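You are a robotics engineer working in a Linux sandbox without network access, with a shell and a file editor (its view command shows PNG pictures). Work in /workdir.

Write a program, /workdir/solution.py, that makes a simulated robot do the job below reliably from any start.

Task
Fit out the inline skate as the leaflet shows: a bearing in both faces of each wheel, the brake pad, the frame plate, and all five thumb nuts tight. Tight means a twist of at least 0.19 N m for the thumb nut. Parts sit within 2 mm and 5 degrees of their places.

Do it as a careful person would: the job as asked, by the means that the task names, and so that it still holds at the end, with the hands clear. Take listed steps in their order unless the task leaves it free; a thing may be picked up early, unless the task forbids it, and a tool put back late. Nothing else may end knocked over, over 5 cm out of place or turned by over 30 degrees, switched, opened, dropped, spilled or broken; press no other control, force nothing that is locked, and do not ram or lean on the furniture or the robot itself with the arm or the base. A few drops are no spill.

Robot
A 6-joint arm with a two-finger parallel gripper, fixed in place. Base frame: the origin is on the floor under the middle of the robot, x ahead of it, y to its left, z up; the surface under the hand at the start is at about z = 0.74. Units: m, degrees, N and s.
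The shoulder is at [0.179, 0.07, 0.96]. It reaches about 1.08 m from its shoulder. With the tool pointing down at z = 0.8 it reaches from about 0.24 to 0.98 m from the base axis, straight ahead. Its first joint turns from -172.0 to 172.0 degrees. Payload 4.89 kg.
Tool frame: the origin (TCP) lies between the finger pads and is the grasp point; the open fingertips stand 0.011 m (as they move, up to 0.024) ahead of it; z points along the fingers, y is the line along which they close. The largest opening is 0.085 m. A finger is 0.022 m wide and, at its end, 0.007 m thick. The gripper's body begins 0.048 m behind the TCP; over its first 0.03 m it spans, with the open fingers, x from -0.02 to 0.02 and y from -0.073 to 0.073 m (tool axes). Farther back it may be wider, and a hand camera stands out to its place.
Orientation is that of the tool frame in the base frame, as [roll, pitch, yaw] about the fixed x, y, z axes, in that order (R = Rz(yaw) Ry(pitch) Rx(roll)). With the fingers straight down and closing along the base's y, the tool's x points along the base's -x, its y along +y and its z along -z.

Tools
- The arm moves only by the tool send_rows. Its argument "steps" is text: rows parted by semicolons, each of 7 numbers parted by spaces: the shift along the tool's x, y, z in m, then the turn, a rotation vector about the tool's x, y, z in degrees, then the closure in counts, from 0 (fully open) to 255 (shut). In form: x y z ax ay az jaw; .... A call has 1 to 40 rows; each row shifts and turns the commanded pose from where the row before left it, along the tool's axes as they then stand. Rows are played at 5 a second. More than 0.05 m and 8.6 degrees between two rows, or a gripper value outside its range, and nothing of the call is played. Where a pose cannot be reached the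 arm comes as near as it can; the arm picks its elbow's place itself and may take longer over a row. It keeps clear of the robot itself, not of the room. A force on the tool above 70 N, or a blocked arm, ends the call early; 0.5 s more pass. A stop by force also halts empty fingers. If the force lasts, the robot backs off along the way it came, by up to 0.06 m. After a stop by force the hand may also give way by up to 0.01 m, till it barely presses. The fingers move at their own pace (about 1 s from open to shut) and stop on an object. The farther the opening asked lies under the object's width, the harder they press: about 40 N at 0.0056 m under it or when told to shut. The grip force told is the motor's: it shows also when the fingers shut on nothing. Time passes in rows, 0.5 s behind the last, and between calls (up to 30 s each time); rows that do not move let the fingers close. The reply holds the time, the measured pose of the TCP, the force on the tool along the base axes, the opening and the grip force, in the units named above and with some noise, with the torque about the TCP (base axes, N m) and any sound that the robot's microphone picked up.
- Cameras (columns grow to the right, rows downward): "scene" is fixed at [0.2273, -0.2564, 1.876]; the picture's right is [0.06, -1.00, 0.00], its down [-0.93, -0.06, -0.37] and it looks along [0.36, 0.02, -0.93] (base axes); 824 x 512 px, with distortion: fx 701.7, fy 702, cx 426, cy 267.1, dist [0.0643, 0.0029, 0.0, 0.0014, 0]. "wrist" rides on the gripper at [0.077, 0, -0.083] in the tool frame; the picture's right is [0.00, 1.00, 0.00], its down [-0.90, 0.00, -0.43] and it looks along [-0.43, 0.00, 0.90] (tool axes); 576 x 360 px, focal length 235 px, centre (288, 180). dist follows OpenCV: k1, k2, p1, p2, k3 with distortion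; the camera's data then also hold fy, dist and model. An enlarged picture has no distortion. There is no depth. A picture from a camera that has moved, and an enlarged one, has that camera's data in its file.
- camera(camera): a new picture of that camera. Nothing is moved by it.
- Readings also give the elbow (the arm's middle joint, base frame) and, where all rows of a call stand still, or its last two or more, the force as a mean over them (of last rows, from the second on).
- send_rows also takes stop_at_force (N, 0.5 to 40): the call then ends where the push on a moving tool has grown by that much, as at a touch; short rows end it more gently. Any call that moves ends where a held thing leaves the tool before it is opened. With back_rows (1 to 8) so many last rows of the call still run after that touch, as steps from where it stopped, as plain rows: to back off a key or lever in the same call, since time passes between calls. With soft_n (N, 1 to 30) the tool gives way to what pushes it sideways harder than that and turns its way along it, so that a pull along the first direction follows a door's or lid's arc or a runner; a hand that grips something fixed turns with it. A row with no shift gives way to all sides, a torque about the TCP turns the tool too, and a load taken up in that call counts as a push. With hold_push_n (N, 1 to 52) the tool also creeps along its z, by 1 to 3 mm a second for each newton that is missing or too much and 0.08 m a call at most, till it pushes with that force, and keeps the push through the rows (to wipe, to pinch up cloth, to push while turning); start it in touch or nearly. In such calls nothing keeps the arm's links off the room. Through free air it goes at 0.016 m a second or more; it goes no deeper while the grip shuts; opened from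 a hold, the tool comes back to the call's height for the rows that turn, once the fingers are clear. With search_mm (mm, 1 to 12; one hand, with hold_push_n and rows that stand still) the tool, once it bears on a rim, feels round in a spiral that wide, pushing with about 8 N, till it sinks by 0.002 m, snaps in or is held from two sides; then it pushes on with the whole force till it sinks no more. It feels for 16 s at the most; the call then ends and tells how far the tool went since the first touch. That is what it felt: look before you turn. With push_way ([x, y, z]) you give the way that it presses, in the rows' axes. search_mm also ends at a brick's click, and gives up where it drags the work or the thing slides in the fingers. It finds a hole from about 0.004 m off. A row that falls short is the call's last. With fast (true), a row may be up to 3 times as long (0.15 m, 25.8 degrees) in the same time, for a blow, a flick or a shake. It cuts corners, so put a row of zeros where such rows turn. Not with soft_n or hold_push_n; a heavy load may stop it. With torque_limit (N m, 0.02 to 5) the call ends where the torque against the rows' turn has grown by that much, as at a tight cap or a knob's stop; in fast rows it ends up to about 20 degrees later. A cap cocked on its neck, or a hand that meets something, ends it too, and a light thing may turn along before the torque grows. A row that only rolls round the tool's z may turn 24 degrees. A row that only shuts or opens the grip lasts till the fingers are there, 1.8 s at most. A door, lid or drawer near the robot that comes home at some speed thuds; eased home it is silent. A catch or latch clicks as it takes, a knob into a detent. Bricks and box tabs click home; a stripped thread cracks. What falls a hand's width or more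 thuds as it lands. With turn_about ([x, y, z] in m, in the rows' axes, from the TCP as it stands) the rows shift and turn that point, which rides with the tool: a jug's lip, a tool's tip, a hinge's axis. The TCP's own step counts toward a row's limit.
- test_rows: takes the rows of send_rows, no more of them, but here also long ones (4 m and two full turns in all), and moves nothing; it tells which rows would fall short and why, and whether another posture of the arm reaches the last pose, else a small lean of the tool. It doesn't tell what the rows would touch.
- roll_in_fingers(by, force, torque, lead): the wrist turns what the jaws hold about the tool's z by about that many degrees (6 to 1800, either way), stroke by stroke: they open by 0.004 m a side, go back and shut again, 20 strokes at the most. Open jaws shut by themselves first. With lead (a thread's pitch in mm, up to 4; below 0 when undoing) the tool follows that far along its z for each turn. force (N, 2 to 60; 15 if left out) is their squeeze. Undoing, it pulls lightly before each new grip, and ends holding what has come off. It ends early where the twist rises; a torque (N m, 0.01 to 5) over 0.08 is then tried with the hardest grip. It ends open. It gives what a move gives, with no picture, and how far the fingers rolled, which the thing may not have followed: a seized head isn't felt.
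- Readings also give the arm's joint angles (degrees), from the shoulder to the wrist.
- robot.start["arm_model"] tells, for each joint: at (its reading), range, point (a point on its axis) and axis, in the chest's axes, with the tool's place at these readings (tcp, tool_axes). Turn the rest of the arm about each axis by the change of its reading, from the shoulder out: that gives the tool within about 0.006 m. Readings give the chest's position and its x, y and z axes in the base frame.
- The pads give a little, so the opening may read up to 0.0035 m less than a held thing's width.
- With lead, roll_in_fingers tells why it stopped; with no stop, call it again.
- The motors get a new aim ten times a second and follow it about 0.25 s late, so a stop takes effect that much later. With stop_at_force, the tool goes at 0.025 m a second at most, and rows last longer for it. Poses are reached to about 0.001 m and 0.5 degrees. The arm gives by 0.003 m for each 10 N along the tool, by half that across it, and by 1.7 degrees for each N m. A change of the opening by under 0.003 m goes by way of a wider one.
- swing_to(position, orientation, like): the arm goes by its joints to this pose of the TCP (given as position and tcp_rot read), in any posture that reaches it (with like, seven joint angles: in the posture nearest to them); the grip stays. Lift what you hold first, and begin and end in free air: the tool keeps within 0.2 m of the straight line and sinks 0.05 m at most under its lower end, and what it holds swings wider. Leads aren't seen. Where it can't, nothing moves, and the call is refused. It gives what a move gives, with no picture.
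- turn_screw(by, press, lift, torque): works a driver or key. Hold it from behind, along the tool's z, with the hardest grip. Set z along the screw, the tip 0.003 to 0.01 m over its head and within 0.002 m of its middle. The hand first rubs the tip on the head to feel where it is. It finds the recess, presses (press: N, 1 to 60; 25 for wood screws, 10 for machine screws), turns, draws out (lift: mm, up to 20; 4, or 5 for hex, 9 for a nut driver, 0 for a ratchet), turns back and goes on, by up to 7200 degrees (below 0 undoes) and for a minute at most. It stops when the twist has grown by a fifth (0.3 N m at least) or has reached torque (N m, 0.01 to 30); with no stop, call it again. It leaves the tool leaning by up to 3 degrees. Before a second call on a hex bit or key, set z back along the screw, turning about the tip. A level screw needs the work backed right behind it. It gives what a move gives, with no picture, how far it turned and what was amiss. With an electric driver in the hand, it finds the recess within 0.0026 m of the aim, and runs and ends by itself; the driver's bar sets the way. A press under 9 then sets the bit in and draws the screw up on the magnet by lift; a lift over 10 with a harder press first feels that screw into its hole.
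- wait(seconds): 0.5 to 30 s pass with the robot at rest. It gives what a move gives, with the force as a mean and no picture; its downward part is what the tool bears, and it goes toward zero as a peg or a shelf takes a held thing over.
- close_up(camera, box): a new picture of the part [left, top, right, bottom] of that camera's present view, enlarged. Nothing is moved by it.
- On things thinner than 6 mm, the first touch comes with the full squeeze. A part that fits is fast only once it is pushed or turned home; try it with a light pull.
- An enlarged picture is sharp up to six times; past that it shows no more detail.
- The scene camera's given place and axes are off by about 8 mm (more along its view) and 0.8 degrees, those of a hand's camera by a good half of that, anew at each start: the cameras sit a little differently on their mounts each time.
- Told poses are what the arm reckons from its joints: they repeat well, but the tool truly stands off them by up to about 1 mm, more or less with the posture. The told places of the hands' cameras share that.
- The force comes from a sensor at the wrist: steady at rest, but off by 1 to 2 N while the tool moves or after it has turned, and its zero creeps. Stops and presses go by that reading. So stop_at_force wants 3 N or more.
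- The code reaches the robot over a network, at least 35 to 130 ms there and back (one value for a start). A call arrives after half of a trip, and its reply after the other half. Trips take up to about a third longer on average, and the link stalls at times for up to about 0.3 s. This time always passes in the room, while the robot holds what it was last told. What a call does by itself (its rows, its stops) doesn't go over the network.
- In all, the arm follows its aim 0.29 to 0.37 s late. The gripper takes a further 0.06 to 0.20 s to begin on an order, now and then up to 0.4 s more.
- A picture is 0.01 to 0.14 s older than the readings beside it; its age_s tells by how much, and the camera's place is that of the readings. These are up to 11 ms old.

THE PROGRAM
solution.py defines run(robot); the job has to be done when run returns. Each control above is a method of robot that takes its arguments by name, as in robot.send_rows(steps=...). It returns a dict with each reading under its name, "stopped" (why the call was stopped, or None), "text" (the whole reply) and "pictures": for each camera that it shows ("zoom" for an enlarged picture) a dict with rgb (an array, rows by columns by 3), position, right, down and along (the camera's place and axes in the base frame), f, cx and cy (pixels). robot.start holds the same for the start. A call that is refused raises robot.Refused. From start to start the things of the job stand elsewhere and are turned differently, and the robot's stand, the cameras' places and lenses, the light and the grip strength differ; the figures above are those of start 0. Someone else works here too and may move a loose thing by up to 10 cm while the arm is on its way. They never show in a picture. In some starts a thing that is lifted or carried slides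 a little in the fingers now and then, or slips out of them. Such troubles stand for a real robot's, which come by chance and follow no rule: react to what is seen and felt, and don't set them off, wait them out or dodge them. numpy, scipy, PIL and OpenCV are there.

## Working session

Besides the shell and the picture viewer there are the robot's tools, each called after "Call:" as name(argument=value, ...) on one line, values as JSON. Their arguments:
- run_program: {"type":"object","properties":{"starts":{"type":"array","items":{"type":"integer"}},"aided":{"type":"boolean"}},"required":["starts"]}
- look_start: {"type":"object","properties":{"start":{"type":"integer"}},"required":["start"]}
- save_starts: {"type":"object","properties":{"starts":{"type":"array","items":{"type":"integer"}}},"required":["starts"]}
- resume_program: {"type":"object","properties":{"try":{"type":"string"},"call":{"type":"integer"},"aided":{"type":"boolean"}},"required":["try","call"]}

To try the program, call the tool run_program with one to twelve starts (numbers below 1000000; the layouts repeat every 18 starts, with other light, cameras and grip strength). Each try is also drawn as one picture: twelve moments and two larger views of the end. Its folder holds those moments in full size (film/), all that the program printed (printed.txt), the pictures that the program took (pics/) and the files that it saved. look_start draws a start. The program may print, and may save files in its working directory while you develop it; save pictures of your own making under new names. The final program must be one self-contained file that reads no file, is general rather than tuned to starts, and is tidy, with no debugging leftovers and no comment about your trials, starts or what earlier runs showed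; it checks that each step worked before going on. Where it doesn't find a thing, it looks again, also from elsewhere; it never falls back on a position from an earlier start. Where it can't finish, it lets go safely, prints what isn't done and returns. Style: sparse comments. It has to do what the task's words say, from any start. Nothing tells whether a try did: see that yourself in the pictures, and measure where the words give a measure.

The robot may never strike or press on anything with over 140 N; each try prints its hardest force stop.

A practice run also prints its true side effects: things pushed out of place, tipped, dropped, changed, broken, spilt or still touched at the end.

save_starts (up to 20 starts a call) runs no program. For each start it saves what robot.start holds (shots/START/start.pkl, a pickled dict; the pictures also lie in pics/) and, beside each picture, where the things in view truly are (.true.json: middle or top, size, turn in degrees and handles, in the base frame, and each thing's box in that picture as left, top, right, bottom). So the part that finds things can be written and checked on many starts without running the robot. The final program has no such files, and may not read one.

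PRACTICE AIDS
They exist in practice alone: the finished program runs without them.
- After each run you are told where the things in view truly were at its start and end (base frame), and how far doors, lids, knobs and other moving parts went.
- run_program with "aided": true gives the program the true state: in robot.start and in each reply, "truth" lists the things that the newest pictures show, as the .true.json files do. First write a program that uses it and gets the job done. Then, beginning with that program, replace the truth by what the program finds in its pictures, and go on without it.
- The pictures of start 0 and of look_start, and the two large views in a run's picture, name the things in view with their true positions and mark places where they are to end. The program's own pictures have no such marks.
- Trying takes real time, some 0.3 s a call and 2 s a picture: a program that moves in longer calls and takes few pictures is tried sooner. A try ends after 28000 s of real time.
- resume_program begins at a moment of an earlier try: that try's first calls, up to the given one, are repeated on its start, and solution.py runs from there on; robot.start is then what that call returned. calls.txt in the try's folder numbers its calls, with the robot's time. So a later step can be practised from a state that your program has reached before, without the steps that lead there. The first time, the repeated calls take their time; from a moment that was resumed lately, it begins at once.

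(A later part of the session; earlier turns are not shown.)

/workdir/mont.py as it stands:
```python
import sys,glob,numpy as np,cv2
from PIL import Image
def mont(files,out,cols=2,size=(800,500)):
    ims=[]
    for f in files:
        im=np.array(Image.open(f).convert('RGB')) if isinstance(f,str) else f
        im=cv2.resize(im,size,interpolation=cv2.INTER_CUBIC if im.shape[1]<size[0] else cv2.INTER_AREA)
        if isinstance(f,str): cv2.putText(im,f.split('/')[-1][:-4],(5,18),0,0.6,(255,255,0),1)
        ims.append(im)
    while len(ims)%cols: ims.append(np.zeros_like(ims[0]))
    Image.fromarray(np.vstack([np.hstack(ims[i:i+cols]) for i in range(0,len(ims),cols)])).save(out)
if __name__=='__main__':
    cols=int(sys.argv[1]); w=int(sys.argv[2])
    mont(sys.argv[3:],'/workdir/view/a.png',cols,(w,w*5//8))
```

```bash
cd /workdir && ls && cat src/a_head.py && cat src/b_view.py
```

```text
S14.pkl
body.py
cal016.pkl
cal14.npy
ld.py
lib0.py
mont.py
pics
runs
sh.py
shots
solution.py
src
start0
t1.py
t10.py
t11.py
t12.py
t2.py
t3.py
t4.py
t5.py
t6.py
t7.py
t8.py
t9.py
view
vis0.py
"""Fits out the inline skate: bearings, wheels, brake pad, frame plate and thumb nuts."""
import copy
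from dataclasses import dataclass

import cv2
import numpy as np
from scipy import ndimage
from scipy.optimize import least_squares
from scipy.spatial.transform import Rotation

MM = 0.001
UP = np.array([0.0, 0.0, 1.0])

# The robot
FIRST_AXIS = np.array([0.06, 0.0, 0.0])
SHOULDER_HEIGHT = 0.96
WRIST_SIDE, WRIST_LINK, TOOL_LENGTH = 0.129, 0.1, 0.242
EASY_STRETCH, FULL_STRETCH = 0.8, 0.815
MAX_OPENING = 0.0853
CAMERA_IN_TOOL = np.array([0.077, 0.0, -0.083])
CAMERA_PITCH = 25.5
PICTURE_SIZE = np.array([576, 360])
FOCAL_LENGTH = 234.7

# The skate's frame: x toward the heel, y toward the boot, z up from the table.
TABLE = 0.74
STUDS = np.array([[-121.5, 0, 0], [-59.5, 0, 0], [2.5, 0, 0], [64.5, 0, 0], [121.5, 8, 0]]) * MM
FRAME_TOP, COLLAR_TOP, WHEEL_TOP, PLATE_TOP, STUD_TIP = np.array([46, 47, 69, 75, 87.5]) * MM
PLATE_WIDTH, PLATE_THICKNESS, PLATE_MIDDLE = np.array([50, 6, 11]) * MM
PEG_TOP, REST_TOP = 17 * MM, 12 * MM
LEAFLET_FOOT, LEAFLET_SLOPE, LEAFLET_WIDTH, LEAFLET_HEIGHT = 0.197, 0.5, 0.42, 0.275
FRONT_LANE = -0.085
CARRY_HEIGHT = 0.155

RED = (346, 14)
COLLAR_EDGES = ((5.72 * MM, (1, -1.5, 0)),)
HOLE_EDGES = ((4.4 * MM, (1, -1, 0)),)


@dataclass(frozen=True)
class Kind:
    """A round part. `edges` are circles on its top face, each with the colour mix that rises outward."""
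    name: str
    width: float
    height: float
    hues: tuple
    saturation: float
    colour_radius: float
    edges: tuple
    squeeze: float      # opening asked when gripping
    tips: float         # fingertips above its underside
    offset: float = 0   # its middle along the tool's x
    yaw: float = 0      # turn of the tool at the stud, to clear sole and neighbours


BEARING = Kind("bearing", 22 * MM, 7 * MM, (205, 245), 0.42, 9 * MM,
               ((6.0 * MM, (-1, 0, 1)), (9.1 * MM, (1, 0, -1))), squeeze=19 * MM, tips=-3 * MM)
WHEEL = Kind("wheel", 58 * MM, 22 * MM, (62, 105), 0.45, 29 * MM,
             ((19 * MM, (0, 1, -1)),), squeeze=0, tips=6 * MM, offset=-3 * MM, yaw=40)
PAD = Kind("brake pad", 37 * MM, 22 * MM, (12, 35), 0.6, 18.5 * MM,
           ((5.0 * MM, (1, 0, 0)),), squeeze=32 * MM, tips=6 * MM, yaw=45)
NUT = Kind("thumb nut", 24.5 * MM, 14 * MM, (36, 66), 0.42, 12.3 * MM,
           ((4.4 * MM, (0.5, 0.5, -0.5)), (12.2 * MM, (0, -1, 1))), squeeze=21 * MM, tips=2.5 * MM)


class Trouble(Exception):
    """A step that could not be completed."""


def turn(axes, degrees):
    return Rotation.from_euler(axes, degrees, degrees=True).as_matrix()


def heading(degrees):
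    angle = np.radians(degrees)
    return np.stack([np.cos(angle), np.sin(angle), np.zeros_like(angle)], -1)


def angle_of(vector):
    return float(np.degrees(np.arctan2(vector[1], vector[0])))


def wrap(degrees):
    return (degrees + 180) % 360 - 180


def at_height(point, z):
    return np.array([point[0], point[1], z])


def flat_distance(a, b):
    return float(np.hypot(a[0] - b[0], a[1] - b[1]))


def down(yaw, lean=0.0):
    """Tool pointing down, the camera looking toward `yaw`; `lean` tips the fingers that way."""
    return turn("z", 180 + yaw) @ turn("x", 180) @ turn("y", -lean)


@dataclass
class Frame:
    origin: np.ndarray
    axes: np.ndarray

    @property
    def yaw(self):
        return angle_of(self.axes[:, 0])

    def to_base(self, local):
        return self.origin + np.asarray(local) @ self.axes.T

    def to_local(self, points):
        return (np.asarray(points) - self.origin) @ self.axes


def fit_level_frame(local, points, z):
    """The level frame that lays `local` on `points` in plan, and the largest misfit."""
    a, b = (np.asarray(p)[:, :2] @ [1, 1j] for p in (local, points))
    spin = np.sum((b - b.mean()) * np.conj(a - a.mean()))
    spin /= abs(spin)
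    shift = b.mean() - spin * a.mean()
    frame = Frame(np.array([shift.real, shift.imag, z]), turn("z", np.degrees(np.angle(spin))))
    return frame, float(abs(spin * a + shift - b).max())


class View:
    """A wrist picture with its camera. `mount` corrects the told place and axes."""

    def __init__(self, picture, mount):
        self.rgb = np.asarray(picture["rgb"], np.float32)
        u, _, v = np.linalg.svd(np.stack([picture[k] for k in ("right", "down", "along")], 1))
        self.told = Frame(np.array(picture["position"], float), u @ v)
        self.f = picture["f"]
        self.middle = np.array([picture["cx"], picture["cy"]])
        self.set_mount(mount)

    def set_mount(self, mount):
        self.origin = self.told.to_base(mount[:3])
        self.axes = self.told.axes @ Rotation.from_rotvec(mount[3:]).as_matrix()

    def within(self, frame):
        """The same picture, with places counted in `frame`."""
        view = copy.copy(self)
        view.origin, view.axes = frame.to_local(self.origin), frame.axes.T @ self.axes
        return view

    def project(self, points):
        d = (np.asarray(points) - self.origin) @ self.axes
        return self.middle + self.f * d[..., :2] / np.maximum(d[..., 2:], 1e-6)

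    def on_plane(self, pixels, z):
        xy = (np.asarray(pixels, float) - self.middle) / self.f
        ray = np.concatenate([xy, np.ones_like(xy[..., :1])], -1) @ self.axes.T
        return self.origin + ray * (z - self.origin[2]) / ray[..., 2:]

    def in_line(self, point, z):
        """The place at height z that is seen in line with `point`."""
        return self.origin + (point - self.origin) * (z - self.origin[2]) / (point[2] - self.origin[2])

    def sample(self, points):
        """Colours at a 2-D array of points, NaN outside the picture."""
        pixels = np.clip(self.project(points), -1e4, 1e4).astype(np.float32)
        return cv2.remap(self.rgb, pixels, None, cv2.INTER_LINEAR,
                         borderMode=cv2.BORDER_CONSTANT, borderValue=(np.nan,) * 4)


def grid(centre, half, step):
    ticks = np.arange(-round(half / step), round(half / step) + 1) * step
    return centre + ticks[:, None, None] * heading(0) + ticks[None, :, None] * heading(90)


def coloured(rgb, hues, saturation):
    hue, sat, value = np.moveaxis(cv2.cvtColor(np.nan_to_num(rgb) / 255, cv2.COLOR_RGB2HSV), -1, 0)
    return ((hue - hues[0]) % 360 <= (hues[1] - hues[0]) % 360) & (sat > saturation) & (value > 0.08)


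def cluttered(rgb):
    """Wood, brass, paint and tyres are warm in colour; the bare table is not."""
    return rgb[..., 0] > 1.12 * rgb[..., 2] + 2


def blobs(mask, points):
    labels, _ = ndimage.label(mask)
    return [points[box][labels[box] == i + 1] for i, box in enumerate(ndimage.find_objects(labels))]


def spots(view, kind, centre, half, step):
    """Places round `centre` where the picture shows a patch of the kind's colour and size."""
    points = grid(centre, half, step)
    rgb = view.sample(points)
    mask = coloured(rgb, kind.hues, kind.saturation)
    if kind is NUT:
        mask = coloured(rgb, kind.hues, 0.6) | (coloured(rgb, (42, 70), 0.2) & (rgb[..., 0] > 170))
    mask = ndimage.binary_fill_holes(ndimage.binary_closing(mask, iterations=2))
    found = []
    for blob in blobs(ndimage.binary_opening(mask, iterations=2), points):
        radius = np.sqrt(len(blob) / np.pi) * step
        extent = np.linalg.norm(blob - blob.mean(0), axis=1).max()
        if 0.65 < radius / kind.colour_radius < 1.65 and extent < 1.6 * radius:
            found.append(blob.mean(0))
    return found


def red_bars(view, z, half=0.6):
    """Red rectangles of the plate's size at height z, as level frames at their middles."""
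    points = grid(view.on_plane(view.middle, z), half, 2 * MM)
    red = ndimage.binary_fill_holes(ndimage.binary_closing(coloured(view.sample(points), RED, 0.45), iterations=2))
    bars = []
    for blob in blobs(ndimage.binary_opening(red, iterations=3), points):
        middle, (length, width), yaw = cv2.minAreaRect(blob[:, :2].astype(np.float32))
        if length < width:
            length, width, yaw = width, length, yaw + 90
        if 0.25 < length < 0.3 and 0.04 < width < 0.065 and len(blob) * (2 * MM) ** 2 > 0.8 * length * width:
            bars.append(Frame(at_height(middle, z), turn("z", yaw)))
    return bars


def both_ways(bar):
    """The two frames on the row of holes or studs that a red bar may have."""
    return [Frame(bar.origin - PLATE_MIDDLE * axes[:, 1], axes) for axes in (bar.axes, bar.axes @ turn("z", 180))]


def skate_in(view):
    """The skate's frame: a red bar with the black boot along one side."""
    beside = np.stack(np.meshgrid(np.linspace(-0.08, 0.08, 9), np.linspace(0.05, 0.08, 5), [0.0]), -1)[:, :, 0]
    for bar in red_bars(view, TABLE + FRAME_TOP):
        frames = both_ways(bar)
        shades = [np.median(view.sample(frame.to_base(beside))) for frame in frames]
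        if np.isfinite(shades).all() and min(shades) < 0.55 * max(shades):
            frame = frames[int(np.argmin(shades))]
            return Frame(at_height(frame.origin, TABLE), frame.axes)
    return None


def edge_offsets(view, channel, points, outward, window):
    """Where `channel` rises most steeply along `outward` from each point, and how steeply."""
    ticks = np.linspace(-window, window, 41)
    values = view.sample(points[:, None] + outward[:, None] * ticks[None, :, None]) @ channel
    slope = np.gradient(ndimage.gaussian_filter1d(values, 2, axis=1, mode="nearest"), axis=1)
    slope = np.nan_to_num(slope) * np.isfinite(slope).all(1, keepdims=True)
    peak = slope.max(1)
    near = abs(ticks - ticks[slope.argmax(1)][:, None]) < 0.5 * window
    weight = np.clip(slope - 0.5 * peak[:, None], 0, None) * near
    return (weight @ ticks) / (weight.sum(1) + 1e-9), peak


def robust_solve(design, values, used):
    weights = used * 1.0
    for _ in range(8):
        solution = np.linalg.lstsq(design * weights[:, None], values * weights, rcond=None)[0]
        misfit = values - design @ solution
        spread = 1.5 * np.median(abs(misfit[used])) + 1e-6
        weights = used / (1 + (misfit / (2.5 * spread)) ** 2)
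    return solution, spread


@dataclass
class Circle:
    centre: np.ndarray
    scale: float    # seen size over true size
    squash: float   # how much longer it looks along the line of sight than across
    spread: float


def fit_circle(view, centre, edges, oval=False, window=1.5 * MM):
    """Refines concentric level circles."""
    centre = np.array(centre, float)
    true_radii = np.array([radius for radius, _ in edges])
    radii, squash = true_radii.copy(), 0.0
    angles = np.arange(0, 360, 5.0)
    outward = heading(angles)
    lengthwise = np.cos(np.radians(angles - angle_of(centre - view.origin))) ** 2 * oval
    for _ in range(4):
        design, values, used = [], [], []
        for i, (_, channel) in enumerate(edges):
            rim = centre + (radii[i] * (1 + squash * lengthwise))[:, None] * outward
            offset, peak = edge_offsets(view, np.array(channel), rim, outward, window)
            own = np.tile(np.eye(len(edges))[i], (len(angles), 1))
            design.append(np.c_[outward[:, :2], radii[i] * lengthwise, own])
            values.append(offset)
            used.append(peak > max(0.25 * np.median(peak), 0.3))
        used = np.concatenate(used)
        if used.mean() < 0.65:
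            return None
        solution, spread = robust_solve(np.vstack(design), np.concatenate(values), used)
        centre[:2] += solution[:2]
        squash += solution[2]
        radii += solution[3:]
    if spread > 0.3 * MM or abs(radii / true_radii - 1).max() > 0.2:
        return None
    return Circle(centre, radii.sum() / true_radii.sum(), squash, spread)


def match_circle(view, centre, edges, reach, step=0.4 * MM):
    """The place within `reach` of `centre` that looks most like these circles, and how much."""
    size = max(radius for radius, _ in edges) + 2 * MM
    distance = np.linalg.norm(grid(np.zeros(3), size, step), axis=-1)
    points = grid(centre, size + reach, step)
    rgb = view.sample(points)
    if not np.isfinite(rgb).any():
        return centre, -np.inf
    rgb = np.where(np.isfinite(rgb), rgb, np.nanmean(rgb, (0, 1)))
    score = 0
    for radius, channel in edges:
        kernel = (distance - radius) * np.exp(-((distance - radius) / (0.9 * MM)) ** 2)
        kernel = np.where(kernel > 0, kernel / kernel[kernel > 0].sum(), kernel / -kernel[kernel < 0].sum())
        score += cv2.matchTemplate((rgb @ channel).astype(np.float32), kernel.astype(np.float32), cv2.TM_CCORR)
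    best = np.array(np.unravel_index(score.argmax(), score.shape)) + len(distance) // 2
    return points[tuple(best)], float(score.max())


def find_circle(view, guess, edges, reach, heights=None, oval=False):
    """Level circles seen near `guess`, tried at each of `heights`."""
    matches = [match_circle(view, view.in_line(guess, z), edges, reach) for z in heights or [guess[2]]]
    return fit_circle(view, max(matches, key=lambda match: match[1])[0], edges, oval)


def by_size(view, circle):
    """Where the circle is if its seen size tells its distance."""
    return view.origin + (circle.centre - view.origin) / circle.scale


def fit_plate(view, guess, reach):
    """The frame of the plate's top face, from the holes seen near those of the frame `guess`."""
    plate = guess
    for _ in range(2):
        local = view.within(plate)
        seen = [(hole, find_circle(local, hole, HOLE_EDGES, reach)) for hole in STUDS]
        seen = [(hole, circle.centre) for hole, circle in seen if circle]
        if len(seen) < 3:
            return None
        holes, centres = map(np.array, zip(*seen))

        def moved(x):
            return Frame(x[:3], Rotation.from_rotvec([0, *x[3:]]).as_matrix())

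        def misfit(x):
            return (local.on_plane(local.project(moved(x).to_base(holes)), 0) - centres)[:, :2].ravel() / MM

        fit = least_squares(misfit, np.zeros(5), x_scale=1e-3)
        #D log("   plate fit", len(seen), fit.x[:3] / MM, np.degrees(fit.x[3:]), fit.fun)
        if abs(fit.fun).max() > 0.8:
            return None
        plate = Frame(plate.to_base(fit.x[:3]), plate.axes @ moved(fit.x).axes)
        reach = 2 * MM
    return plate


def fit_mount(views, z):
    """The camera's true mounting, from bearings at height z seen from several sides."""
    places, seen = [], []
    for i, view in enumerate(views):
        for spot in spots(view, BEARING, view.on_plane(view.middle, z), 0.2, MM):
            circle = fit_circle(view, spot, BEARING.edges)
            if circle and abs(circle.scale - 1) < 0.08:
                near = [j for j, place in enumerate(places) if flat_distance(place, circle.centre) < 0.025]
                if not near:
                    places.append(circle.centre)
                seen.append((i, near[0] if near else len(places) - 1, *view.project(circle.centre)))
    if len(seen) < 20 or len({row[0] for row in seen}) < 5:
        return None
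    seen = np.array(seen)

    def misfit(mount):
        points = np.zeros((len(seen), 2))
        for i, view in enumerate(views):
            view.set_mount(mount)
            points[seen[:, 0] == i] = view.on_plane(seen[seen[:, 0] == i, 2:], z)[:, :2]
        return (points - [np.mean(points[seen[:, 1] == j], 0) for j in seen[:, 1]]).ravel() / MM

    fit = least_squares(misfit, np.zeros(6), loss="soft_l1", f_scale=0.2, x_scale=1e-3)
    #D log("mount", len(seen), fit.x[:3] / MM, np.degrees(fit.x[3:]), np.sqrt(np.mean(fit.fun ** 2)), np.percentile(abs(fit.fun), 90))
    return fit.x if np.percentile(abs(fit.fun), 90) < 0.4 else None
```

```bash
cd /workdir && cat src/c_arm.py && cat src/exp1.py && cat ld.py && cat sh.py
```

```text
def azimuth(point):
    return angle_of(point - FIRST_AXIS)


def wrist_joints(position, rotation):
    """The two wrist joints nearest the forearm, and the shoulder, for this tool pose."""
    centre = position - TOOL_LENGTH * rotation[:, 2]
    radius = max(flat_distance(centre, FIRST_AXIS), WRIST_SIDE)
    outward = heading(azimuth(centre) - np.degrees(np.arcsin(WRIST_SIDE / radius)))
    lean = np.arctan2(rotation[:, 2] @ outward, -rotation[2, 2])
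    second = centre - WRIST_LINK * (np.cos(lean) * outward + np.sin(lean) * UP)
    first = second - WRIST_SIDE * np.array([-outward[1], outward[0], 0])
    return second, first, at_height(FIRST_AXIS, SHOULDER_HEIGHT)


def stretch(position, rotation):
    """Length that upper arm and forearm must span."""
    _, first, shoulder = wrist_joints(position, rotation)
    return float(np.linalg.norm(first - shoulder))


def within_reach(position, rotation):
    """The pose, drawn toward the robot as far as is needed to reach it."""
    while stretch(position, rotation) > EASY_STRETCH + 5 * MM and flat_distance(position, FIRST_AXIS) > 0.3:
        position = position - 3 * MM * heading(azimuth(position))
    return position, rotation


def fingertip_length(opening):
    return float(np.interp(opening / MM, [25, 37, 50, 59, 72, 85], [23.2, 22.0, 20.0, 18.4, 15.0, 10.3])) * MM


def finger_balls(position, rotation, opening):
    """The fingers as rows of x, y, z, radius."""
    half, tip = opening / MM / 2, fingertip_length(opening) / MM
    balls = np.array([ball for side in (-1, 1) for ball in (
        (-7, side * (half + 4), tip - 4, 4), (7, side * (half + 4), tip - 4, 4),
        (0, side * (half + 4), tip - 22, 11), (0, side * (half + 12), tip - 52, 18))]) * MM
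    return np.c_[position + balls[:, :3] @ rotation.T, balls[:, 3]]


def body_balls(position, rotation):
    """Gripper body, camera and wrist as rows of x, y, z, radius."""
    balls = np.array([(0, -53, -60, 20), (0, 53, -60, 20), (0, 0, -100, 38), (0, 0, -140, 40), (0, 0, -190, 42),
                      (0, 0, -255, 50), (82, 0, -96, 20), (-38, 0, -100, 26)]) * MM
    second, first, shoulder = wrist_joints(position, rotation)
    joints = [second, (first + second) / 2, first, 0.88 * first + 0.12 * shoulder]
    return np.r_[np.c_[position + balls[:, :3] @ rotation.T, balls[:, 3]], np.c_[joints, [0.055] * 4]]


def unwound_yaw(position, rotation):
    """The tool's yaw, counted so that it changes as the last joint can turn."""
    radius = max(flat_distance(position, FIRST_AXIS), WRIST_SIDE)
    neutral = azimuth(position) - np.degrees(np.arcsin(WRIST_SIDE / radius))
    return neutral + wrap(angle_of(-rotation[:, 0]) - neutral)


def poses_between(start, end, step):
    (p0, r0), (p1, r1) = start, end
    yaw0, yaw1 = unwound_yaw(p0, r0), unwound_yaw(p1, r1)
    tilt0 = turn("z", -yaw0) @ r0
    swing = Rotation.from_matrix(tilt0.T @ turn("z", -yaw1) @ r1).as_rotvec()
    degrees = abs(yaw1 - yaw0) + np.degrees(np.linalg.norm(swing))
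    count = int(max(1, np.ceil(np.linalg.norm(p1 - p0) / step), np.ceil(degrees / 8.4)))
    return [(p0 + t * (p1 - p0), turn("z", yaw0 + t * (yaw1 - yaw0)) @ tilt0 @ Rotation.from_rotvec(t * swing).as_matrix())
            for t in np.arange(1, count + 1) / count]


def viewpoint(target, yaw, height, slant=0.0, lean=0.0):
    """Tool pose whose camera sees `target` from `height` above it, `slant` degrees off the vertical."""
    rotation = down(yaw, lean)
    camera = target + height * (UP - np.tan(np.radians(slant)) * heading(yaw))
    return camera - rotation @ CAMERA_IN_TOOL, rotation


class Arm:
    """Moves the tool to poses in the base frame and takes wrist pictures."""

    def __init__(self, robot):
        self.robot = robot
        self.mount = np.zeros(6)
        self.jaw = 0
        self.adopt(robot.start)

    def read(self, reply):
        self.reply = reply
        self.position = np.array(reply["position"], float)
        self.rotation = turn("xyz", reply["tcp_rot"])
        self.opening = reply["opening"]

    def adopt(self, reply):
        """Takes the measured pose as the one that the next rows start from."""
        self.read(reply)
        self.aim = self.position, self.rotation

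    def lag(self):
        """How far the fingers are from where they were sent."""
        angle = Rotation.from_matrix(self.rotation.T @ self.aim[1]).magnitude()
        return float(np.linalg.norm(self.position - self.aim[0]) + 0.05 * angle)

    def row(self, shift=(0, 0, 0), spin=(0, 0, 0)):
        return " ".join(f"{v:.6f}" for v in (*shift, *spin)) + f" {self.jaw}"

    def rows_to(self, position, rotation, step):
        rows = []
        for p, r in poses_between(self.aim, (np.array(position, float), rotation), step):
            p0, r0 = self.aim
            rows.append(self.row(r0.T @ (p - p0), Rotation.from_matrix(r0.T @ r).as_rotvec(degrees=True)))
            self.aim = p, r
        return rows

    def play(self, rows, **limits):
        """Plays rows; False if they were cut short."""
        for first in range(0, len(rows), 40):
            self.read(self.robot.send_rows(steps="; ".join(rows[first:first + 40]), **limits))
            #D trace(self, rows, limits)
            if self.reply["stopped"]:
                self.adopt(self.reply)
                return False
        if self.lag() > 3 * MM:
            self.read(self.robot.send_rows(steps="; ".join([self.row()] * 3)))
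            #D trace(self, [], "lag")
            if self.lag() > 5 * MM:
                self.adopt(self.reply)
                return False
        return True

    def move(self, position, rotation=None, via=(), step=0.045, settle=0):
        """Free move, by way of the poses in `via`."""
        rotation = self.aim[1] if rotation is None else rotation
        rows = [row for pose in (*via, (position, rotation)) for row in self.rows_to(*pose, step)]
        return self.play(rows + [self.row()] * settle)

    def arrive(self, position, rotation=None, **options):
        """Moves and settles; what the tool then lacks is made up in the next move."""
        done = self.move(position, rotation, settle=3, **options)
        self.adopt(self.reply)
        return done

    def feel(self, position, rotation=None, force=6, step=4 * MM):
        """Guarded move; True if it met something."""
        rotation = self.aim[1] if rotation is None else rotation
        return not self.play(self.rows_to(position, rotation, step), stop_at_force=force)

    def set_opening(self, width):
        """Sets the opening for the rows to come."""
        self.jaw = int(np.clip(round(255 * (1 - width / MAX_OPENING)), 0, 255))

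    def grip(self, width):
        self.set_opening(width)
        self.play([self.row()] * 3)

    def holds(self, width):
        return abs(self.opening - width) < 2 * MM and self.reply["gripper_force"] > 2

    def look(self, target=None, zoom=1.0):
        """Wrist picture, enlarged round `target` if that is given."""
        if target is None:
            return View(self.robot.camera(camera="wrist")["pictures"]["wrist"], self.mount)
        x, y, z = turn("y", CAMERA_PITCH) @ (self.rotation.T @ (target - self.position) - CAMERA_IN_TOOL)
        size = PICTURE_SIZE / zoom
        middle = PICTURE_SIZE / 2 + FOCAL_LENGTH * np.array([y, -x]) / z
        corner = np.clip(middle - size / 2, 0, PICTURE_SIZE - size)
        box = [int(round(v)) for v in (*corner, *(corner + size))]
        return View(self.robot.close_up(camera="wrist", box=box)["pictures"]["zoom"], self.mount)


import pickle,builtins
np.set_printoptions(precision=2,suppress=True,linewidth=200)
_log=open('log.txt','w')
def log(*x): builtins.print(*x,file=_log); _log.flush()
SH=[]
def shot(a,tag,target=None,zoom=1):
    v=a.look(target,zoom); SH.append((tag,dict(rgb=v.rgb.astype(np.uint8),position=v.told_origin,right=v.told_axes[:,0],down=v.told_axes[:,1],along=v.told_axes[:,2],f=v.f,cx=v.middle[0],cy=v.middle[1]),a.position,a.rotation,target)); return v
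def run(robot):
    try: go(robot)
    finally: pickle.dump(SH,open('shots.pkl','wb'))
def go(robot):
    a=Arm(robot); a.set_opening(0)
    a.move(at_height(a.position,1.15))
    for az in (-20,-45,5):
        a.move(*viewpoint(at_height(FIRST_AXIS+.58*heading(az),TABLE),az,.52,lean=-15))
        F=frames_in(a.look())
        if F: break
    sk=F[0]; Y=sk.yaw+90; log(sk)
    for u in (-.42,-.21,0,.21,.42):
        a.move(*viewpoint(sk.to_base([u,0,0]),Y,.5,lean=-8)); shot(a,'table')
    T=robot.camera(camera='scene')['truth']
    p=sk.to_base([-.028,.005,FRAME_TOP+.0232])
    a.move(p+.05*UP,down(Y),via=[(p+.2*UP,down(Y))]); a.feel(p+.008*UP)
    log('touch',a.feel(p-.01*UP,force=4,step=.001),a.position*1000,a.reply['wrist_force'])
    a.play([a.row()]*3); log(a.position*1000,a.reply['wrist_force'],a.reply.get('mean force'))
    a.move(p+.08*UP)
    for s in STUDS:
        S=sk.to_base(s+COLLAR_TOP*UP); a.arrive(*viewpoint(S,Y+90,.21)); shot(a,'stud',S,5)
    B=np.mean([t['centre'] for t in T if 'bearing' in t['name']],0)
    for yaw,h,sl in((0,.2,10),(90,.2,20),(-90,.2,20),(-45,.34,5),(45,.34,25),(0,.14,25)):
        a.arrive(*viewpoint(B,Y+yaw,h+.05,sl)); shot(a,'cal',B,1.8)
    a.move(at_height(a.position,1.05))
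    for t in T:
        n=t['name'].split()[-1]
        if n in('nut','pad','plate'):
            P=at_height(t['centre'],t['foot_top_z'][1]); yaw=azimuth(P)
            for sl in range(10,45,3):
                vp=viewpoint(P,yaw,.25,sl)
                if stretch(*vp)<.80: break
            a.arrive(*vp,via=[(at_height(vp[0]-.05*heading(yaw),1.0),vp[1])]); log(n,sl,(a.position-vp[0])*1000,a.reply['joint angles'],stretch(*vp)); shot(a,n+'w'); shot(a,n,P,5 if n!='plate' else 1.5)
            a.move(at_height(vp[0]-.05*heading(yaw),1.0))
import pickle,sys,glob,numpy as np,warnings
for f in ('a_head','b_view','c_arm'): exec(open(f'/workdir/src/{f}.py').read())
from mont import mont
np.set_printoptions(precision=2,suppress=True,linewidth=200)
def load(r,tag=None,mount=np.zeros(6)):
    out=[]
    for s in pickle.load(open(f'/workdir/runs/{r}/shots.pkl','rb')):
        if tag is None or s[0] in tag.split(','):
            v=View(s[1],mount); v.tag,v.p,v.R,v.target=s[0],s[2],s[3],s[4]; out.append(v)
    return out
import pickle,sys,numpy as np,cv2
from mont import mont
# sh.py COLS WIDTH TAGS runs...
cols,w=int(sys.argv[1]),int(sys.argv[2]); tags=sys.argv[3].split(',')
ims=[]
for r in sys.argv[4:]:
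    for i,s in enumerate(pickle.load(open(f'runs/{r}/shots.pkl','rb'))):
        if s[0] in tags or str(i) in tags:
            im=s[1]['rgb'].copy(); cv2.putText(im,f'{i} {s[0]}',(5,22),0,.8,(255,255,0),2); ims.append(im)
mont(ims,'view/a.png',cols,(w,w*5//8))
```

```bash
cd /workdir && cat t12.py; cat mont.py; ls runs; ls runs/016_start4; cat runs/016_start4/log.txt; cat body.py | head -50
```

```text
def log(*a): print(*a)
from ld import *
cal=pickle.load(open('cal016.pkl','rb'))
ims=[]
for r,(m,o,y) in cal.items():
    V=load(r,'cal'); print(r, fit_mount(V,.764)*1e3, m*1e3)
    for v in load(r,'nut,pad',m):
        K=NUT if v.tag=='nut' else PAD
        c=find_circle(v,at_height(v.target,TABLE+K.height),K.edges,.008)
        print(v.tag,c and (c.centre*1e3,round(c.scale,3),round(c.spread*1e3,3)), v.target*1e3)
        if c and (K is PAD or len(ims)%3==1 or 0):
            rr=np.arange(0,.021,.0005)
            pr=np.nanmean(v.sample(c.centre+heading(np.arange(0,360,5.))[:,None]*rr[None,:,None]),0)
            if r=='016_start4': print(np.c_[rr*1e3,pr].T.round(0).astype(int))
        if c: ims.append(np.nan_to_num(v.sample(grid(c.centre,.025,.0001))).astype(np.uint8))
    for v in load(r,'platew',m):
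        for b in red_bars(v,.758):
            print(b.origin,b.yaw,[fit_plate(v,f,.005) for f in both_ways(b)])
mont(ims,'view/a.png',6,(330,330))
import sys,glob,numpy as np,cv2
from PIL import Image
def mont(files,out,cols=2,size=(800,500)):
    ims=[]
    for f in files:
        im=np.array(Image.open(f).convert('RGB')) if isinstance(f,str) else f
        im=cv2.resize(im,size,interpolation=cv2.INTER_CUBIC if im.shape[1]<size[0] else cv2.INTER_AREA)
        if isinstance(f,str): cv2.putText(im,f.split('/')[-1][:-4],(5,18),0,0.6,(255,255,0),1)
        ims.append(im)
    while len(ims)%cols: ims.append(np.zeros_like(ims[0]))
    Image.fromarray(np.vstack([np.hstack(ims[i:i+cols]) for i in range(0,len(ims),cols)])).save(out)
if __name__=='__main__':
    cols=int(sys.argv[1]); w=int(sys.argv[2])
    mont(sys.argv[3:],'/workdir/view/a.png',cols,(w,w*5//8))
002_start1
003_start0
004_start14
005_start14
006_start14
007_start14
008_start14
009_start14
010_start14
011_start14
012_start14
012_start2
013_start14
014_start0
014_start1
014_start2
014_start3
014_start4
014_start5
014_start6
014_start7
014_start8
015_start10
015_start11
015_start12
015_start13
015_start14
015_start15
015_start16
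015_start17
015_start9
016_start17
016_start4
016_start8
calls.txt
film
film.png
log.txt
pics
printed.txt
shots.pkl
solution.py
Frame(origin=array([ 0.7 , -0.11,  0.74]), yaw=-90.0)
touch False [704.2 121.8 795.6] [0.7, 0.0, -0.1]
[704.2 121.8 795.5] [0.7, -0.2, -0.3] [0.74, -0.15, -0.16]
pad 10 [-1.46  0.71  0.4 ] [-32.0, 20.5, 0.0, 97.9, 118.4, 90.2, -12.6] 0.5387075683006886
plate 10 [ 0.12  0.04 -0.3 ] [-36.5, 45.6, 0.0, 57.8, 103.3, 89.9, -9.6] 0.7159255414200154
nut 22 [ 0.43 -0.07 -0.2 ] [-43.5, 62.7, 0.0, 26.0, 88.5, 89.9, -8.7] 0.7954515754252359
nut 10 [-0.13 -0.75  0.3 ] [-46.1, 40.9, 0.0, 66.6, 107.8, 90.2, -10.1] 0.6844403427951944
Z=lambda z:np.array([0,0,z])
def run(robot):
    a=Arm(robot); a.R=down(45); a.jaw=jawfor(0.043)
    def where():
        r=robot.camera(camera='wrist')
        t=[t for t in r['truth'] if 'plate' in t['name']]
        print('    ',t[0]['centre'],t[0]['yaw'],t[0]['tilt'],t[0]['foot_top_z']) if t else None
    u=np.array([np.cos(.14),np.sin(.14),0])
    P=np.array([0.7275,-0.3775,0])+0.0175*u
    mv(a,P+Z(0.92),down(8),jawfor(0.07)); fine(a,P+Z(0.80)); mv(a,P+Z(0.745+0.02),step=0.01); grip(a,255); brief(a,'plate'); where()
    for z in (0.79,0.82,0.86,0.9):
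        mv(a,P+Z(z),step=0.01); brief(a); where()
    for x in (-.05,-.1,-.15,-.1,-.05,0):
        mv(a,P+Z(0.90)+[x,0,0],step=0.02); brief(a); where()
```

View /workdir/start0/pics/000_scene.png

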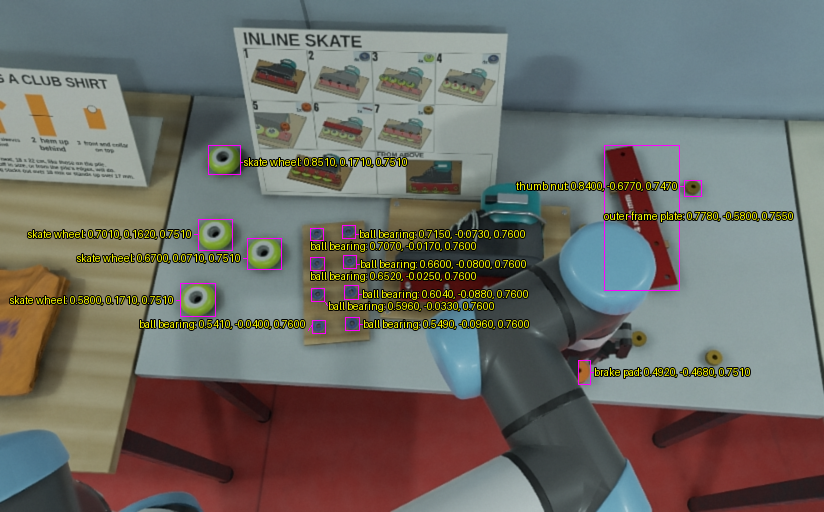

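```bash
cd /workdir && python3 sh.py 3 620 table,platew,plate,nutw runs/../016_start8 2>/dev/null || python3 sh.py 3 620 table,platew,plate,nutw 016_start8; ls runs/010_start14 runs/011_start14 runs/013_start14; sed -n 1,200p runs/013_start14/solution.py | tail -80
```

```text
runs/010_start14:
calls.txt
film
film.png
log.txt
pics
printed.txt
solution.py

runs/011_start14:
calls.txt
film
film.png
log.txt
pics
printed.txt
solution.py

runs/013_start14:
calls.txt
film
film.png
log.txt
pics
printed.txt
solution.py
        s.p,s.R=p,R
        return out
    def send(s,rows,**k):
        r=s.take(s.robot.send_rows(steps='; '.join(rows),**k))
        return r
    def go(s,p,R=None,jaw=None,step=0.045,n=None,**k):
        r=s.send(s.rows(p,R,jaw,step,n),**k)
        s.show('go')
        return r
    def show(s,tag=''):
        r=s.r;p,R=s.meas()
        print(tag,'t',r['time_s'],'pos',r['position'],'err mm',np.round((p-s.p)*1000,1),'deg',np.round(np.degrees(Rot.from_matrix(R@s.R.T).as_rotvec()),2),'F',r['wrist_force'],'M',r['moment'],'open',r['opening'],r['gripper_force'],'stop',r['stopped'],'pics',list(r.get('pictures',{})))
    def pic(s,box=None,cam='wrist'):
        r=s.robot.camera(camera=cam) if box is None else s.robot.close_up(camera=cam,box=[int(b) for b in box])
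        c=list(r['pictures'].values())[0]
        s.shots.append(dict(c,tcp=s.meas(),truth=r.get('truth')))
        return c
    def dump(s,name='shots.pkl'):
        pickle.dump(s.shots,open(name,'wb'))
CAM_P=np.array([0.077,0,-0.083])
def project(c,P):
    d=np.asarray(P)-c['position']
    z=d@c['along']
    return np.stack([c['cx']+c['f']*(d@c['right'])/z,c['cy']+c['f']*(d@c['down'])/z],-1)
def wcam(p,R):
    a=np.radians(25.5)
    return dict(position=p+R@CAM_P,right=R@[0,1,0],down=R@[-np.cos(a),0,-np.sin(a)],along=R@[-np.sin(a),0,np.cos(a)],f=234.7,cx=288,cy=180)
def zoom_at(a,P,k):
    u=project(wcam(*a.meas()),P); w,h=576/k,360/k
    l=np.clip(u[0]-w/2,0,576-w);t=np.clip(u[1]-h/2,0,360-h)
    return a.pic([l,t,l+w,t+h])
def view(a,P,yaw,dist,ang=0,tilt=0):
    """camera at dist from P, line of sight ang from the vertical"""
    R=down(yaw)@Rot.from_euler('y',tilt,degrees=True).as_matrix()
    f=down(yaw)@[-np.sin(np.radians(ang)),0,np.cos(np.radians(ang))]
    p=np.array(P)-dist*f-R@CAM_P
    rows=a.rows(p,R)
    for i in range(0,len(rows),38): a.send(rows[i:i+38]+['0 0 0 0 0 0 %d'%a.jaw])
    a.show('view')
import builtins
_log=open('log.txt','w')
def print(*x):
    builtins.print(*x,file=_log); _log.flush()
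np.set_printoptions(precision=2,suppress=True,linewidth=200)
def touch(a,z,f=4,step=0.003):
    p0=a.p.copy()
    r=a.send(a.rows([p0[0],p0[1],z],step=step),stop_at_force=f)
    if r['stopped']: a.p=np.array([p0[0],p0[1],r['position'][2]])
    return r
def brief(a,tag=''):
    r=a.r
    ex=[l for l in r['text'].split('\n') if l.split(':')[0] not in ('time_s','position','tcp_rot','wrist_force','moment','opening','gripper_force','joint angles','elbow','chest position','chest axes',"joints allow a turn about the tool's z of")]
    print(tag,r['time_s'],np.array(r['position'])*1000,'cmdz %.1f'%(a.p[2]*1000),'F',r['wrist_force'],'M',r['moment'],'op',r['opening'],r['gripper_force'],[e.replace('the commanded pose now lies on the row\'s line, as far along as the tool got','').replace('the force on the tool changed by as much as was asked','force') for e in ex])
def mv(a,p,R=None,jaw=None,step=0.045,hold=1,**k):
    rows=a.rows(p,R,jaw,step)+['0 0 0 0 0 0 %d'%a.jaw]*hold
    for i in range(0,len(rows),40): a.send(rows[i:i+40],**k)
def grip(a,jaw):
    a.jaw=jaw; a.send(['0 0 0 0 0 0 %d'%jaw]*3)
def jawfor(w): return int(np.clip(round((0.0853-w)/0.0853*255),0,255))
def fine(a,p,R=None):
    mv(a,p,R,hold=2)
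    e=np.array(p)-a.r['position']; e[2]=0
    a.p=a.p-e
def ramp(a,depth,n,tag):
    for i in range(n):
        mv(a,a.p-[0,0,depth/n],step=0.002,hold=1); brief(a,tag)
Z=lambda z:np.array([0,0,z])
def run(robot):
    a=Arm(robot); a.R=down(45); a.jaw=jawfor(0.043)
    def where():
        r=robot.camera(camera='wrist')
        t=[t for t in r['truth'] if 'plate' in t['name']]
        print('    ',t[0]['centre'],t[0]['yaw'],t[0]['tilt'],t[0]['foot_top_z']) if t else None
    u=np.array([np.cos(.14),np.sin(.14),0])
    P=np.array([0.7275,-0.3775,0])+0.0175*u
    mv(a,P+Z(0.92),down(8),jawfor(0.07)); fine(a,P+Z(0.80)); mv(a,P+Z(0.745+0.02),step=0.01); grip(a,255); brief(a,'plate'); where()
    for z in (0.79,0.82,0.86,0.9):
        mv(a,P+Z(z),step=0.01); brief(a); where()
    for x in (-.05,-.1,-.15,-.1,-.05,0):
        mv(a,P+Z(0.90)+[x,0,0],step=0.02); brief(a); where()
```

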